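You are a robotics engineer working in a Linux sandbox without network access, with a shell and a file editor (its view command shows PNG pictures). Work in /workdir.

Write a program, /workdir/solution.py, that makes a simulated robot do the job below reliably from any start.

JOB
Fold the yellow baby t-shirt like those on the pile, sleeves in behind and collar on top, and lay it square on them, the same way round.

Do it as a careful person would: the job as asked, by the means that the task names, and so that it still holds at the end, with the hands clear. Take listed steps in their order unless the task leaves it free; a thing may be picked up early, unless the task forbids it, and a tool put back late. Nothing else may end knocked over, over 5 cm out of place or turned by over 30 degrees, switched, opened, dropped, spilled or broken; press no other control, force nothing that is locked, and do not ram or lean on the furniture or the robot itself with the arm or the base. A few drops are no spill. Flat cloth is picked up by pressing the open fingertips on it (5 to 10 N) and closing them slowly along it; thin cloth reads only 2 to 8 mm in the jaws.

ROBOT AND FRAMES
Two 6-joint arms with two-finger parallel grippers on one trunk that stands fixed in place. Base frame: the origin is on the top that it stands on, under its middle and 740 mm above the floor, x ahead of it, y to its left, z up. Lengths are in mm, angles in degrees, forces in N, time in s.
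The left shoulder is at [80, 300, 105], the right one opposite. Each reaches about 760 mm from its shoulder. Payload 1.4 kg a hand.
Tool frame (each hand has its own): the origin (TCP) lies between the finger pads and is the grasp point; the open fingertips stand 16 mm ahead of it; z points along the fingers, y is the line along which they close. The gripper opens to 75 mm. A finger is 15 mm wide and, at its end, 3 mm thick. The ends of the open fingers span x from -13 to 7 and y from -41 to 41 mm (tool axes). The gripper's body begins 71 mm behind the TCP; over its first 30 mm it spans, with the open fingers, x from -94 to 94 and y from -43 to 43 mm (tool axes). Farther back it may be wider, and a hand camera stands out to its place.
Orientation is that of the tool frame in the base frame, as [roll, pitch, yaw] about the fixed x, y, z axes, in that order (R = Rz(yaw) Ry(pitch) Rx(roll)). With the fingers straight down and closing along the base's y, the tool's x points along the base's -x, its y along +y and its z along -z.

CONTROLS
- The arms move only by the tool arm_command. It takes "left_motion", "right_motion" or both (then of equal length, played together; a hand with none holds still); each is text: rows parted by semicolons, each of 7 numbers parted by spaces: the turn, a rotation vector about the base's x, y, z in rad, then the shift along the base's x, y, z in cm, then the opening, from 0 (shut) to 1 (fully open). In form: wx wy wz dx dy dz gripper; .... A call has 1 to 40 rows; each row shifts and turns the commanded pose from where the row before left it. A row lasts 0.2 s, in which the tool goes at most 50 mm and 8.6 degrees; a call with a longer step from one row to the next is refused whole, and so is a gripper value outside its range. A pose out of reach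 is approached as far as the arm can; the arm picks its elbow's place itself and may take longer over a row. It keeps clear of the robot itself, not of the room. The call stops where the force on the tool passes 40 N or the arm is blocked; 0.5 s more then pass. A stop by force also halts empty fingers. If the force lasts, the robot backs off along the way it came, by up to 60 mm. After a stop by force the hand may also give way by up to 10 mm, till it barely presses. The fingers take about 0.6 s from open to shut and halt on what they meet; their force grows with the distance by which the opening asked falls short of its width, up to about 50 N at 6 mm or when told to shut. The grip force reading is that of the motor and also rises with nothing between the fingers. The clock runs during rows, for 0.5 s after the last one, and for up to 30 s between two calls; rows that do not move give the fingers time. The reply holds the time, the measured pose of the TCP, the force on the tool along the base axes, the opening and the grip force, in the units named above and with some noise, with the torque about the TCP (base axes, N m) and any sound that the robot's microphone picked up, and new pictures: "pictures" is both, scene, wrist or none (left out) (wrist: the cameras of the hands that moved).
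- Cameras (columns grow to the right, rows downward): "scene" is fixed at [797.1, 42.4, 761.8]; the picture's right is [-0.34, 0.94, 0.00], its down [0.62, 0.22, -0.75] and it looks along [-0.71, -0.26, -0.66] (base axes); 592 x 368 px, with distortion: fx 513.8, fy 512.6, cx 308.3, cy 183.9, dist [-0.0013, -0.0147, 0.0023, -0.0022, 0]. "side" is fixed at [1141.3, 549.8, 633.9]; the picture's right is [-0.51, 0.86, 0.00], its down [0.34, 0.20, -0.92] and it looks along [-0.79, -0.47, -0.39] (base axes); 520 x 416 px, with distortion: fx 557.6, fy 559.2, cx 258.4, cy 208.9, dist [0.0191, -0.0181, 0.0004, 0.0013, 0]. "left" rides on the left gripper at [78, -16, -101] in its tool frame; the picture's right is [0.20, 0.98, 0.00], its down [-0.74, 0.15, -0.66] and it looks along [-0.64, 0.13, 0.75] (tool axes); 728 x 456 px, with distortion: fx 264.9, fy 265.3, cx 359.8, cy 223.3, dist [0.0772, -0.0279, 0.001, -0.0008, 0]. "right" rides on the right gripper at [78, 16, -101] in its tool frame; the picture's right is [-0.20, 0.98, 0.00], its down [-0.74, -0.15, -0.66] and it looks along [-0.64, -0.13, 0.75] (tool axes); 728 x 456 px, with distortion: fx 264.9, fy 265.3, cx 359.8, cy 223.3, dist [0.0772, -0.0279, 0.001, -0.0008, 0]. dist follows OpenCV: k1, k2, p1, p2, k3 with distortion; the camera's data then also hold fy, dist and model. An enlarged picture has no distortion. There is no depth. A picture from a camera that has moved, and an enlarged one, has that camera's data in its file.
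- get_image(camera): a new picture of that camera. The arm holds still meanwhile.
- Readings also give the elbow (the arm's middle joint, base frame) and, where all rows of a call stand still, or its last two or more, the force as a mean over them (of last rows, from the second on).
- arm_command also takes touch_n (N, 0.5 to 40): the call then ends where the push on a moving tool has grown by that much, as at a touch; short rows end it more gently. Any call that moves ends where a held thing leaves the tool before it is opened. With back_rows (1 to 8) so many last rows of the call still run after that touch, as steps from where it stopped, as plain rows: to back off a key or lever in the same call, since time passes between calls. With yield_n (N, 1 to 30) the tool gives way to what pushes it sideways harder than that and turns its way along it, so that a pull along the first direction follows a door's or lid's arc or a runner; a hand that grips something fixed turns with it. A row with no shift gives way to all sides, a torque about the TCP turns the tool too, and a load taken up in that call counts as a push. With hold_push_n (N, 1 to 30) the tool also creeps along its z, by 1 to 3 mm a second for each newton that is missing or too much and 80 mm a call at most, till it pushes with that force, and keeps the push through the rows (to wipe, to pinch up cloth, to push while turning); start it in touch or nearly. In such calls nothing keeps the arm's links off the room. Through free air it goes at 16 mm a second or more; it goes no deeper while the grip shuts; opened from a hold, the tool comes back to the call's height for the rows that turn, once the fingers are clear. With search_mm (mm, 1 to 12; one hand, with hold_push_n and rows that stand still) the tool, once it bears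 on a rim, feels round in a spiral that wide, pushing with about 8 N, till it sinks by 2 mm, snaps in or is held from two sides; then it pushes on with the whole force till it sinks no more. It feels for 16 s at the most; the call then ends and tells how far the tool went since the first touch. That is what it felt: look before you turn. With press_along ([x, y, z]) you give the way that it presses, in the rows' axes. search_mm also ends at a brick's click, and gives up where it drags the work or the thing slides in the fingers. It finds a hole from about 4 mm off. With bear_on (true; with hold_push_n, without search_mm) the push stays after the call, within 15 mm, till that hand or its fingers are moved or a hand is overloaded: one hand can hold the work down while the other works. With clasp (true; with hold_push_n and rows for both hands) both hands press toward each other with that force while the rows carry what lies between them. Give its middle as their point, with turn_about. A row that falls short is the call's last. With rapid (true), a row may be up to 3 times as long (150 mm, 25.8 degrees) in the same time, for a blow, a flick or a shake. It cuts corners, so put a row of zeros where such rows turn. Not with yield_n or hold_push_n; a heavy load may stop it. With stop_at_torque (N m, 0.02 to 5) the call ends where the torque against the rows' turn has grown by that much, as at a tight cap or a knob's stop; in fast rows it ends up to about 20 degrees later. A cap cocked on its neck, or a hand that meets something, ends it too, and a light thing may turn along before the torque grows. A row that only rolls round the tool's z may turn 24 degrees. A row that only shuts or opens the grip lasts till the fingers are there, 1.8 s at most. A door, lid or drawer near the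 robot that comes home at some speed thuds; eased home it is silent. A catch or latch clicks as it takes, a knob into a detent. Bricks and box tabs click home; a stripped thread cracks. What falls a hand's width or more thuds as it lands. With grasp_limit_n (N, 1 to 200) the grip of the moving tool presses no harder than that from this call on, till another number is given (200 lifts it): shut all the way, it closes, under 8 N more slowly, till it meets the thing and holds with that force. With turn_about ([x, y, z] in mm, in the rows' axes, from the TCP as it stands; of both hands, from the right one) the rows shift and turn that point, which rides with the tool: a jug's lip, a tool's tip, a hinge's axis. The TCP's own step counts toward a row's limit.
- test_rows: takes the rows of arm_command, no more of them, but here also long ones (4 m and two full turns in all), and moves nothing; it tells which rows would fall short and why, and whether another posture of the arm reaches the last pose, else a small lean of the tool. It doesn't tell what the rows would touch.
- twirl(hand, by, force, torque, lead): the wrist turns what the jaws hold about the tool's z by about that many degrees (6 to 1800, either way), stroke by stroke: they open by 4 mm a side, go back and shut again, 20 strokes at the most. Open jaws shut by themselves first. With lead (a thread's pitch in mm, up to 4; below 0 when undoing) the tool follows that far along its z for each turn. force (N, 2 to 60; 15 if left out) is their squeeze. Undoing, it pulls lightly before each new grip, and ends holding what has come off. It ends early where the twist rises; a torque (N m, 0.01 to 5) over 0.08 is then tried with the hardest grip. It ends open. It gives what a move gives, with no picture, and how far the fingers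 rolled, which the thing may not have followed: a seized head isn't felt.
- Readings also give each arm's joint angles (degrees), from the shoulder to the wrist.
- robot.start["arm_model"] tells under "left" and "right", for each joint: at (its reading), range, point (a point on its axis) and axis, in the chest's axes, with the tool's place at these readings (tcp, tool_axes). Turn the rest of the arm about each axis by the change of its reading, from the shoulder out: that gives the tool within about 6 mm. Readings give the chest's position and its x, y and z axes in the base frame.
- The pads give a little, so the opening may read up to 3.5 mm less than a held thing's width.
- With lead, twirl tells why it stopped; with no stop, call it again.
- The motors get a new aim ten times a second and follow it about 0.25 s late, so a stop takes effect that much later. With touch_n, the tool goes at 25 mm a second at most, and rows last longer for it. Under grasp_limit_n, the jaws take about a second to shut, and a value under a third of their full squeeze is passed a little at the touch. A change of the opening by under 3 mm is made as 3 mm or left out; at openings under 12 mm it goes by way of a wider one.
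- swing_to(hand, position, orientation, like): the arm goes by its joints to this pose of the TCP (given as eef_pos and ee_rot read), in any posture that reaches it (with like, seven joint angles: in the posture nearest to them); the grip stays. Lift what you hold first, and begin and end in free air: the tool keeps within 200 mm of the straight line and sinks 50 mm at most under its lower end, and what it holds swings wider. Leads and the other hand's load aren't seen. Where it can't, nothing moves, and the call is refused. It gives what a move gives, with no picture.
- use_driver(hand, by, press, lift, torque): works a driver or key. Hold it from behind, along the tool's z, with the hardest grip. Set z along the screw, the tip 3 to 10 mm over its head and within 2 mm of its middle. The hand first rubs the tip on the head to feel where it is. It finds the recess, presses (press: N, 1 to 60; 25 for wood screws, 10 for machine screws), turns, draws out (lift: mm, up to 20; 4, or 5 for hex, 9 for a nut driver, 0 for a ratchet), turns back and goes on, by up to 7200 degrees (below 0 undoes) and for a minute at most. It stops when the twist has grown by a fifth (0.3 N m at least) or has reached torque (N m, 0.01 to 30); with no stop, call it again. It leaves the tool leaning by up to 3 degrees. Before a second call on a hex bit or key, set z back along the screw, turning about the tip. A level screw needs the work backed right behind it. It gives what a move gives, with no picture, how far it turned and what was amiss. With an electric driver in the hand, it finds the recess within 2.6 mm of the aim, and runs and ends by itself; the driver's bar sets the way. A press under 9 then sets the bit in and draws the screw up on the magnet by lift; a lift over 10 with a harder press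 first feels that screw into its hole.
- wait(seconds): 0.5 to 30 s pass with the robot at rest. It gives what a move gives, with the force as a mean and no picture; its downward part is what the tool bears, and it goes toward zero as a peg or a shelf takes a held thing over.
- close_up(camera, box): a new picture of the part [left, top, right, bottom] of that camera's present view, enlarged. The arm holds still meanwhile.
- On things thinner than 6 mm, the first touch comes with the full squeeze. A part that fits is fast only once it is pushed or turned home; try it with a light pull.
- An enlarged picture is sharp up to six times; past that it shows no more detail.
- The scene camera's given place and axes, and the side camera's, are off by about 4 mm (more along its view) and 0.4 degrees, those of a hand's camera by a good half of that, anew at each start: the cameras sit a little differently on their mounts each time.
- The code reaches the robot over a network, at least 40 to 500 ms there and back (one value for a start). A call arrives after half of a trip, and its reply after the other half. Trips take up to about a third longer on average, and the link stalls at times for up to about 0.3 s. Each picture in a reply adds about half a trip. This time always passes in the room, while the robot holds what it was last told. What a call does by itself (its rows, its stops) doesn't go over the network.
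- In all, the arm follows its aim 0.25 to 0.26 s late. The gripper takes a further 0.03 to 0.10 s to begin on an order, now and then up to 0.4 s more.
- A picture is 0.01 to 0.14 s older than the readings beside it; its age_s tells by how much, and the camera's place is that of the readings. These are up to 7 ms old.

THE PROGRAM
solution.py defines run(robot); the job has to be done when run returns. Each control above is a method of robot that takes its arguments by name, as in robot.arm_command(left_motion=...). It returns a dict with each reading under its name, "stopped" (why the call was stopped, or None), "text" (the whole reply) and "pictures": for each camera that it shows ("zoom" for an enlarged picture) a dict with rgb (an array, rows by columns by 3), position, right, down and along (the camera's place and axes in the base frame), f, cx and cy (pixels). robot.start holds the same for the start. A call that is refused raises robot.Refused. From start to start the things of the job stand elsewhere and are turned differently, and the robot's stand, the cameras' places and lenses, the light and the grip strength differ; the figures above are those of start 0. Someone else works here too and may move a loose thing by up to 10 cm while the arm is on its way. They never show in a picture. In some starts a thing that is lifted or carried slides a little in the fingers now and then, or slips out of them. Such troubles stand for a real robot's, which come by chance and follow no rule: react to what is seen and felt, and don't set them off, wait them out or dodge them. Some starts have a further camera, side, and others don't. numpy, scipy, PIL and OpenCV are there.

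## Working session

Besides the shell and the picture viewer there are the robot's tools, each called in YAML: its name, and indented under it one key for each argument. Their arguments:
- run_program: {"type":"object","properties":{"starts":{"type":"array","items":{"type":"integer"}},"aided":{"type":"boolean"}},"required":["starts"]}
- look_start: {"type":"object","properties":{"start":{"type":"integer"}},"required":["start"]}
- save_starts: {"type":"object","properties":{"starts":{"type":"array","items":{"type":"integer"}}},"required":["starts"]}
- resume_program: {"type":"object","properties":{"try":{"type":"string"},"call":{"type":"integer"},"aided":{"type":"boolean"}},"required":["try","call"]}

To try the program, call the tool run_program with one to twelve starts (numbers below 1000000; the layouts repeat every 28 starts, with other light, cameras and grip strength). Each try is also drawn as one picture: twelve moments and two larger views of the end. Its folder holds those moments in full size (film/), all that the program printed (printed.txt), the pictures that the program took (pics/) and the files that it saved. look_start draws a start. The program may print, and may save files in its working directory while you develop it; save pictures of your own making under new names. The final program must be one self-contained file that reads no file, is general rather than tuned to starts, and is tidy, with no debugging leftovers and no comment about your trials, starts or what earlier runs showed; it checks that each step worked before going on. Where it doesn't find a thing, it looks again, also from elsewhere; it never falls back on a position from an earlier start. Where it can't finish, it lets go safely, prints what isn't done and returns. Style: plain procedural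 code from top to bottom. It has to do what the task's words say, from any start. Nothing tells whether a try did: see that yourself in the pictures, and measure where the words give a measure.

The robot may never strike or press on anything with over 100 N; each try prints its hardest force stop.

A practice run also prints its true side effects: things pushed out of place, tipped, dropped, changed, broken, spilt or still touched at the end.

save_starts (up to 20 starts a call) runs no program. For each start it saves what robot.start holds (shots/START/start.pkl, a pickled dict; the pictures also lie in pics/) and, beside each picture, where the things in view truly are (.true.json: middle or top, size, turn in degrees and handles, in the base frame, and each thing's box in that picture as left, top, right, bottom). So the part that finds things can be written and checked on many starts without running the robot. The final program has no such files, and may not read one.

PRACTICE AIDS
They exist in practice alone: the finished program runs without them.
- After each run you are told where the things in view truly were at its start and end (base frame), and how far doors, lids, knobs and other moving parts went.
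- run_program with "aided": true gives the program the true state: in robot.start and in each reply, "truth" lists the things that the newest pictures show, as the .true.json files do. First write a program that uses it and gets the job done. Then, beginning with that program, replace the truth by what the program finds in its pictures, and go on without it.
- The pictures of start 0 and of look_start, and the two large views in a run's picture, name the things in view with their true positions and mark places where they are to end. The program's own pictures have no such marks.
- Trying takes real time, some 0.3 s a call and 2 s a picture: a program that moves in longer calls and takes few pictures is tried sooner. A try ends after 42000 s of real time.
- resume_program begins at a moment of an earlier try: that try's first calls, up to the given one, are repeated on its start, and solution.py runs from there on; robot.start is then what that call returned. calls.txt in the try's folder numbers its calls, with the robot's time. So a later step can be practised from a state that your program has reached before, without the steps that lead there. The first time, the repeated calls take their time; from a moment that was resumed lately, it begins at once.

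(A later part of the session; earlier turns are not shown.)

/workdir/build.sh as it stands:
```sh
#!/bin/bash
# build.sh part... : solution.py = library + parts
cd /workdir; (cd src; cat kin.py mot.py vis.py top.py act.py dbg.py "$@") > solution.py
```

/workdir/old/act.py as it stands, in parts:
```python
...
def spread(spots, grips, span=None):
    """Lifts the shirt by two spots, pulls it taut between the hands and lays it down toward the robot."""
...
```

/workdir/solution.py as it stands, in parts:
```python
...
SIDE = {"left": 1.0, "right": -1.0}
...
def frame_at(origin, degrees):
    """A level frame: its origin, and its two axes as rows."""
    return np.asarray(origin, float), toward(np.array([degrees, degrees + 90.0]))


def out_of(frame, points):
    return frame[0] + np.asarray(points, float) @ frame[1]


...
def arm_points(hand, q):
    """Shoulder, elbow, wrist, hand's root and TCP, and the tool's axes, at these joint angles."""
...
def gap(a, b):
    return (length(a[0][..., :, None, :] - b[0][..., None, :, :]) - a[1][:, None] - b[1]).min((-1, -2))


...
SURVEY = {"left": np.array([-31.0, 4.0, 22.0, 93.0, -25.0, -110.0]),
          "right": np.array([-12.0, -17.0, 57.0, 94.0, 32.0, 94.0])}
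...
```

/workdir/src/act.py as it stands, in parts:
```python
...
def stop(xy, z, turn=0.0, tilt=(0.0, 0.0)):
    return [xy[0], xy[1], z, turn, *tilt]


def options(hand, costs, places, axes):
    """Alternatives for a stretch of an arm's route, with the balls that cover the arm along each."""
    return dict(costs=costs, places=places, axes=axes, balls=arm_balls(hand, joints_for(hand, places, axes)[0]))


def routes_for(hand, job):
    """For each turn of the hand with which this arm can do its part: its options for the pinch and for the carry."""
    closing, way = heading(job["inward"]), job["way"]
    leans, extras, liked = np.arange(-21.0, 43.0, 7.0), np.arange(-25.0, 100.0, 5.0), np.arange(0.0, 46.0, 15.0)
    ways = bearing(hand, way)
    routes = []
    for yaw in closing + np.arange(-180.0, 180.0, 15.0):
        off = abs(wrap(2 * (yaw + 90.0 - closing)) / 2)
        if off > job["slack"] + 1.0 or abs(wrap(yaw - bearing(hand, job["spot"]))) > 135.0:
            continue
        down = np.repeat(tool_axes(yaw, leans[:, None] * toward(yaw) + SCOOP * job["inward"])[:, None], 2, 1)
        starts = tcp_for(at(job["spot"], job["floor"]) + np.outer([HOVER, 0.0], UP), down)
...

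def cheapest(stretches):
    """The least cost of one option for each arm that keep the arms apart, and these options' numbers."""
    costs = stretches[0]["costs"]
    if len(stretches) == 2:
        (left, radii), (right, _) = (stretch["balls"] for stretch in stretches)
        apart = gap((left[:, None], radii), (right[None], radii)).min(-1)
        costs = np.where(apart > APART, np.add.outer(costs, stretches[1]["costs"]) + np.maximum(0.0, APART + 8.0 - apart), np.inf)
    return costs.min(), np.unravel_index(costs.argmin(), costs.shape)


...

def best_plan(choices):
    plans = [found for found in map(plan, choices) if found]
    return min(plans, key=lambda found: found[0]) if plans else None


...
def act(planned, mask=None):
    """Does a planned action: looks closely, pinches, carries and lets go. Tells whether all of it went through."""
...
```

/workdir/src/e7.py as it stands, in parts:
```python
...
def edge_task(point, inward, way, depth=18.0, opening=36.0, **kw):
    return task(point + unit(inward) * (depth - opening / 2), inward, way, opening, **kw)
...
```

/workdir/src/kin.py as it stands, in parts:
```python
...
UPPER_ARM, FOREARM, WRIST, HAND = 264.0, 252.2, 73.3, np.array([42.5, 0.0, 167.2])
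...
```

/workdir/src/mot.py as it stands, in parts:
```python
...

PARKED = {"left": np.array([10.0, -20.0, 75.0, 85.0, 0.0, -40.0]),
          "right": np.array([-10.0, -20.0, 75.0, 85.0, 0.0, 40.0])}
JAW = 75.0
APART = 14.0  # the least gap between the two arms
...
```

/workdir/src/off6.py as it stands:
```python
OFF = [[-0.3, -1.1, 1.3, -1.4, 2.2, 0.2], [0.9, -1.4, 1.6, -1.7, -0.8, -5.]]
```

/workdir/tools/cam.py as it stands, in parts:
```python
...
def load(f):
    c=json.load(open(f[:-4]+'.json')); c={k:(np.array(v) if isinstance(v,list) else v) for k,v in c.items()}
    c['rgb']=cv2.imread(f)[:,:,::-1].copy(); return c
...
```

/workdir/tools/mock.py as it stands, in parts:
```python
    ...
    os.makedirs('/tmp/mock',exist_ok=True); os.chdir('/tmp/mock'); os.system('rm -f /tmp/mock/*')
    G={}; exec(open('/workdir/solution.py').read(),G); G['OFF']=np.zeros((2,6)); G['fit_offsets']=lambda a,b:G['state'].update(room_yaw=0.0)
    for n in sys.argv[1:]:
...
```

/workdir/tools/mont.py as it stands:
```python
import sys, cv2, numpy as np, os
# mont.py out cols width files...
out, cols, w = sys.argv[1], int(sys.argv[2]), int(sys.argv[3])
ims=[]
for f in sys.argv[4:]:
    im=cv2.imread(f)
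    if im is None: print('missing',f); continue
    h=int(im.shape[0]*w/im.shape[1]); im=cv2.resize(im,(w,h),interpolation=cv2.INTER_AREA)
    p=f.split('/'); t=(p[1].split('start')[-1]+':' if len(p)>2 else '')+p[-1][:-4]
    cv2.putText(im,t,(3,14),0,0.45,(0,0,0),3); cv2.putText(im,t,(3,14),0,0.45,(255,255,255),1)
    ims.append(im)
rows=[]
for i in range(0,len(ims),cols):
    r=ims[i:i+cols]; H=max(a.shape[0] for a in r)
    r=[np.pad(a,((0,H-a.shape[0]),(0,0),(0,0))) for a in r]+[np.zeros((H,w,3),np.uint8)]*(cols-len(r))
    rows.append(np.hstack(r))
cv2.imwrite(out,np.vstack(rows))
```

```bash
cd /workdir; ls runs/013_start6/pics | grep png | tr '\n' ' '; grep -v rapid runs/013_start6/log.txt | cut -c1-220; python3 tools/mont.py view/a.png 4 480 runs/013_start6/top0*.png
```

```text
050_left.png 050_right.png 051_left.png 051_right.png 054_left.png 054_right.png 056_left.png 056_right.png 058_left.png 058_right.png 060_left.png 060_right.png 063_left.png 065_left.png 066_left.png 068_left.png 068_right.png 070_right.png 073_right.png 074_right.png 076_left.png 076_right.png 078_right.png 081_right.png 082_right.png 083_left.png 083_right.png 086_right.png 088_right.png 089_right.png 091_left.png 091_right.png 093_left.png 093_right.png 096_left.png 096_right.png 097_left.png 097_right.png 098_side.png 099_left.png 099_right.png 100_side.png 101_left.png 101_right.png 103_left.png 103_right.png 105_right.png 108_right.png 109_right.png 110_side.png 111_right.png 113_side.png 114_right.png 115_left.png 115_right.png 116_side.png KEPT 1 hem area 55011 {'top_z': 32.0, 'own_corners': [[384, -15, 10], [374, -267, 12], [208, -335, 15], [196, 47, 1]], 'lies_open': 0.65, 'neck': [252, -151, 6]}
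hem cost 28.63472770873816
  t90.0 real32 n2 l [375 -28  54] F[ 6 -5  2] w44.5 | r [ 375 -249   57] F[0 1 2] w44.2   
close look left [379. -33.] [16. -5.] 0.02
close look right [ 373. -249.] [ 4. -5.] 0.01
  t91.3 real40 n2 l [394 -36  13] F[0 0 2] w44.5 | r [ 372 -257    5] F[0 1 0] w44.2   
  t94.1 real103 n8 l [386 -43   7] F[2 0 7] w2.1 | r [ 365 -259    0] F[4 1 6] w3.0 {'hold_push_n': 7.0}  
  t101.6 real252 n33 l [130  10  67] F[ 1  0 -1] w23.8 | r [ 139 -204   57] F[ 0  0 -1] w23.8   
hem ok True
KEPT 2 sleeve area 73245 {'top_z': 29.0, 'own_corners': [[154, 25, 10], [159, -217, 13], [439, -248, 19], [392, 40, 3]], 'lies_open': 0.85, 'neck': [484, -81, 2]}
sleeve cost 2.2142857142857144
  t110.4 real271 n3 l [291  33  54] F[0 0 1] w44.0   
close look left [289.9  30.2] [-1.  9.] 0.01
  t111.6 real278 n2 l [288  45   8] F[0 0 1] w44.0   
  t113.9 real324 n8 l [289  27   3] F[-2  5  7] w3.0 {'hold_push_n': 7.0}  
  t117.5 real394 n13 l [ 299 -119   71] F[ 0  0 -2] w24.0   
sleeve ok True
KEPT 3 sleeve area 54221 {'top_z': 29.0, 'own_corners': [[157, -69, 6], [152, -159, 10], [429, -216, 17], [296, 29, 1]], 'lies_open': 0.63, 'neck': [478, -44, 2]}
sleeve cost 1.3740457277138884
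  t124.3 real413 n3 r [ 408 -220   56] F[-1  1  2] w43.5   
close look right [ 409.4 -216.2] [  7. -13.] 0.03
  t125.5 real420 n2 r [ 415 -231    6] F[0 1 1] w43.5   
  t127.8 real472 n8 r [ 415 -216    4] F[-3 -3  8] w3.0 {'hold_push_n': 7.0}  
  t131.4 real552 n14 r [412 -60  73] F[3 3 0] w24.0   
sleeve ok True
KEPT 4 corner area 45554 {'top_z': 29.0, 'own_corners': [[170, -91, 6], [167, -180, 12], [426, -83, 17], [313, 10, 1]], 'lies_open': 0.55, 'neck': [494, -72, 2]}
corner cost 0.0
  t138.8 real571 n3 r [174 -22  54] F[-2 -2  0] w43.5   
close look right [173.5 -18.2] [-6. -8.] 0.0
  t140.0 real578 n2 r [167 -30   7] F[0 0 1] w43.5   
  t142.3 real627 n8 r [168 -36   5] F[1 4 6] w2.2 {'hold_push_n': 7.0}  
  t145.5 real687 n12 r [174 -42  70] F[-1  0 -1] w24.2   
corner ok True
KEPT 5 corner area 45766 {'top_z': 27.0, 'own_corners': [[160, -71, 9], [156, -164, 12], [424, -83, 17], [310, 12, 1]], 'lies_open': 0.55, 'neck': [493, -76, 2]}
corner cost 0.5090367952046132
  t152.1 real702 n3 r [ 180 -162   55] F[1 0 2] w44.2   
close look right [ 178.5 -161. ] [-10. -11.] 0.01
  t153.4 real707 n2 r [ 166 -175    7] F[2 1 1] w44.2   
  t155.7 real752 n8 r [ 165 -160    0] F[ 2 -4 14] w2.6 {'hold_push_n': 7.0}  
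  t159.1 real815 n13 r [ 173 -147   70] F[ 0 -1  0] w23.7   
corner ok True
KEPT 6 half area 45670 {'top_z': 27.0, 'own_corners': [[154, -94, 9], [158, -181, 16], [421, -78, 14], [303, 10, 1]], 'lies_open': 0.53, 'neck': [489, -75, 2]}
half cost 44.722763659623965
  t168.2 real834 n3 l [160 -39  56] F[ 0 -2  1] w50.4 | r [ 167 -159   60] F[0 0 1] w50.1   
close look left [159.6 -38.3] [-2.  3.] 0.01
close look right [ 168.  -161.4] [ -7. -14.] 0.01
  t169.6 real842 n2 l [158 -31   9] F[-1  0  3] w50.4 | r [ 159 -178   10] F[1 0 0] w50.1   
  t171.9 real897 n8 l [175 -38   6] F[-3  2 12] w2.6 | r [ 176 -168    4] F[-2 -1  6] w2.2 {'hold_push_n': 7.0}  
  t174.3 real950 n8 l [354 -31 109] F[-3  2 -1] w2.6 | r [ 350 -168  101] F[-1  0 -2] w2.2   
TRUTH peek {'centre': [358, -92, 29], 'top_z': 132.0, 'own_corners': [[345, -81, 122], [350, -178, 113], [412, -75, 14], [290, 1, 1]], 'lies_open': 0.33, 'neck': [482, -69, 2]}
  t176.3 real992 n4 l [424 -24  34] F[-4  1 -1] w2.6 | r [ 419 -166   32] F[-4  0  0] w2.2   
TRUTH peek {'centre': [381, -91, 16], 'top_z': 56.0, 'own_corners': [[428, -81, 53], [424, -177, 42], [413, -74, 10], [306, -5, 35]], 'lies_open': 0.3, 'neck': [482, -68, 2]}
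  t178.3 real1031 n4 l [462 -31  94] F[-4  2 -1] w24.5 | r [ 462 -159   89] F[-3 -1  0] w24.2   
half ok True
KEPT 7 transfer area 23832 {'top_z': 45.0, 'own_corners': [[460, -83, 25], [452, -181, 13], [412, -74, 13], [304, -5, 33]], 'lies_open': 0.31, 'neck': [482, -68, 2]}
transfer cost 2.694288002174062
  t188.0 real1059 n3 r [324 -96  55] F[0 1 1] w60.2   
close look right [322.9 -93.3] [-4.  1.] 0.01
  t189.2 real1070 n2 r [317 -97   7] F[-1  0  3] w60.0   
  t192.1 real1154 n8 r [342 -96   8] F[-3  0 10] w7.8 {'hold_push_n': 7.0}  
  t196.0 real1262 n15 r [179 161 229] F[ 0 -2 -1] w7.4   
TRUTH peek {'centre': [174, 190, 170], 'top_z': 279.0, 'own_corners': [[187, 259, 148], [221, 175, 88], [149, 118, 27], [129, 236, 270]], 'lies_open': 0.14, 'neck': [142, 240, 81]}
  t198.7 real1340 n8 r [343 175  64] F[-6 -6  2] w7.5   the right forearm leant on something, up to 7 N
TRUTH peek {'centre': [296, 191, 55], 'top_z': 104.0, 'own_corners': [[275, 245, 34], [237, 159, 47], [168, 123, 28], [333, 266, 83]], 'lies_open': 0.3, 'neck': [201, 224, 60]}
  t201.1 real1406 n4 r [348 169 106] F[3 6 2] w24.0   
transfer ok True
KEPT 8 end area 21713 {'top_z': 90.0, 'own_corners': [[276, 245, 34], [236, 158, 46], [171, 119, 28], [361, 269, 45]], 'lies_open': 0.32, 'neck': [204, 229, 57]}
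TRUTH  {'centre': [304, 191, 54], 'top_z': 90.0, 'own_corners': [[276, 245, 34], [236, 158, 46], [171, 119, 28], [361, 269, 45]], 'lies_open': 0.32, 'neck': [204, 229, 57]}
```

View /workdir/view/a.png

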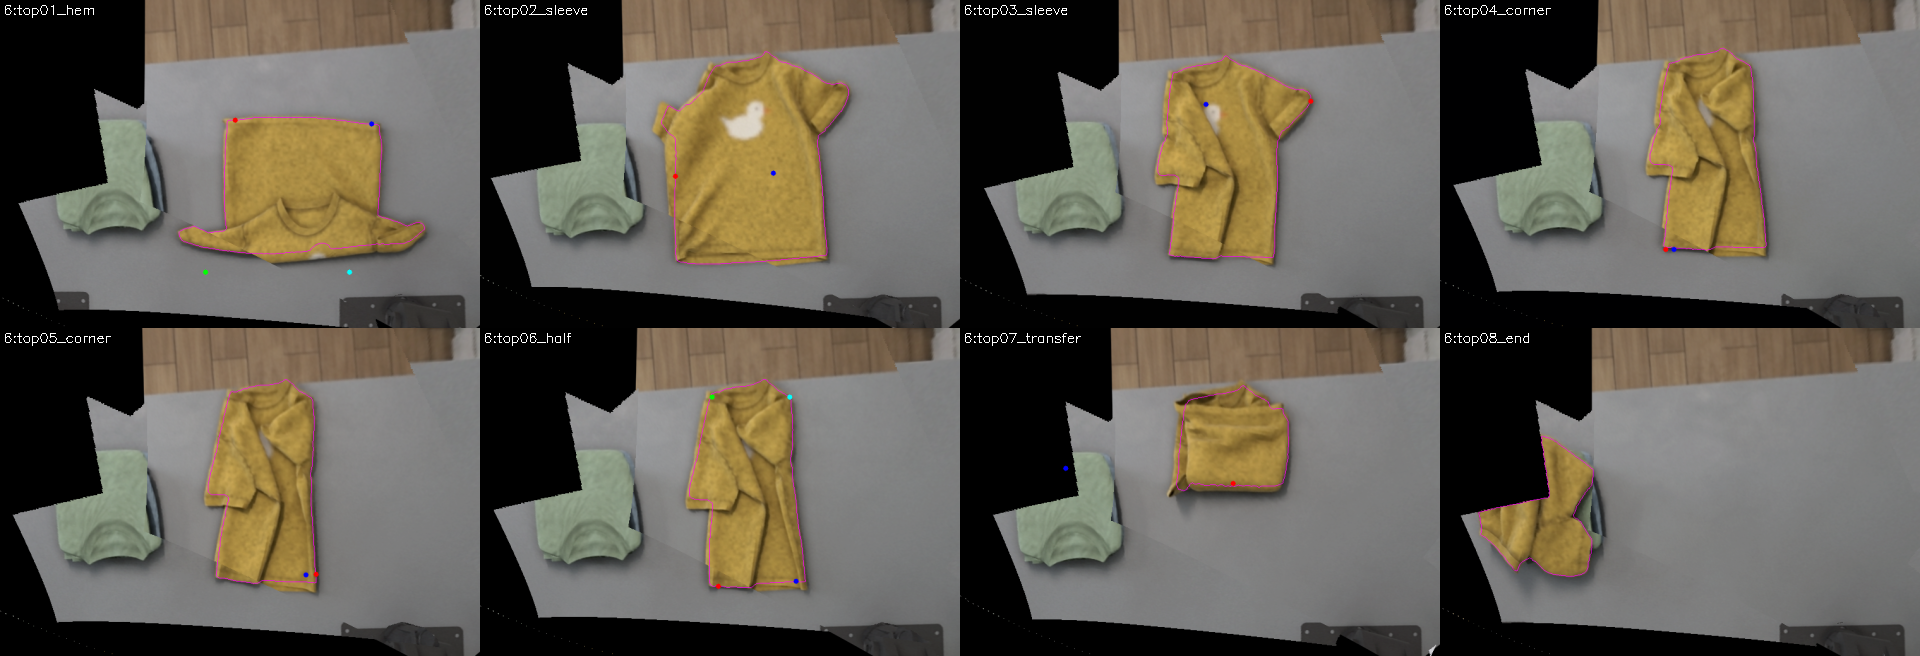

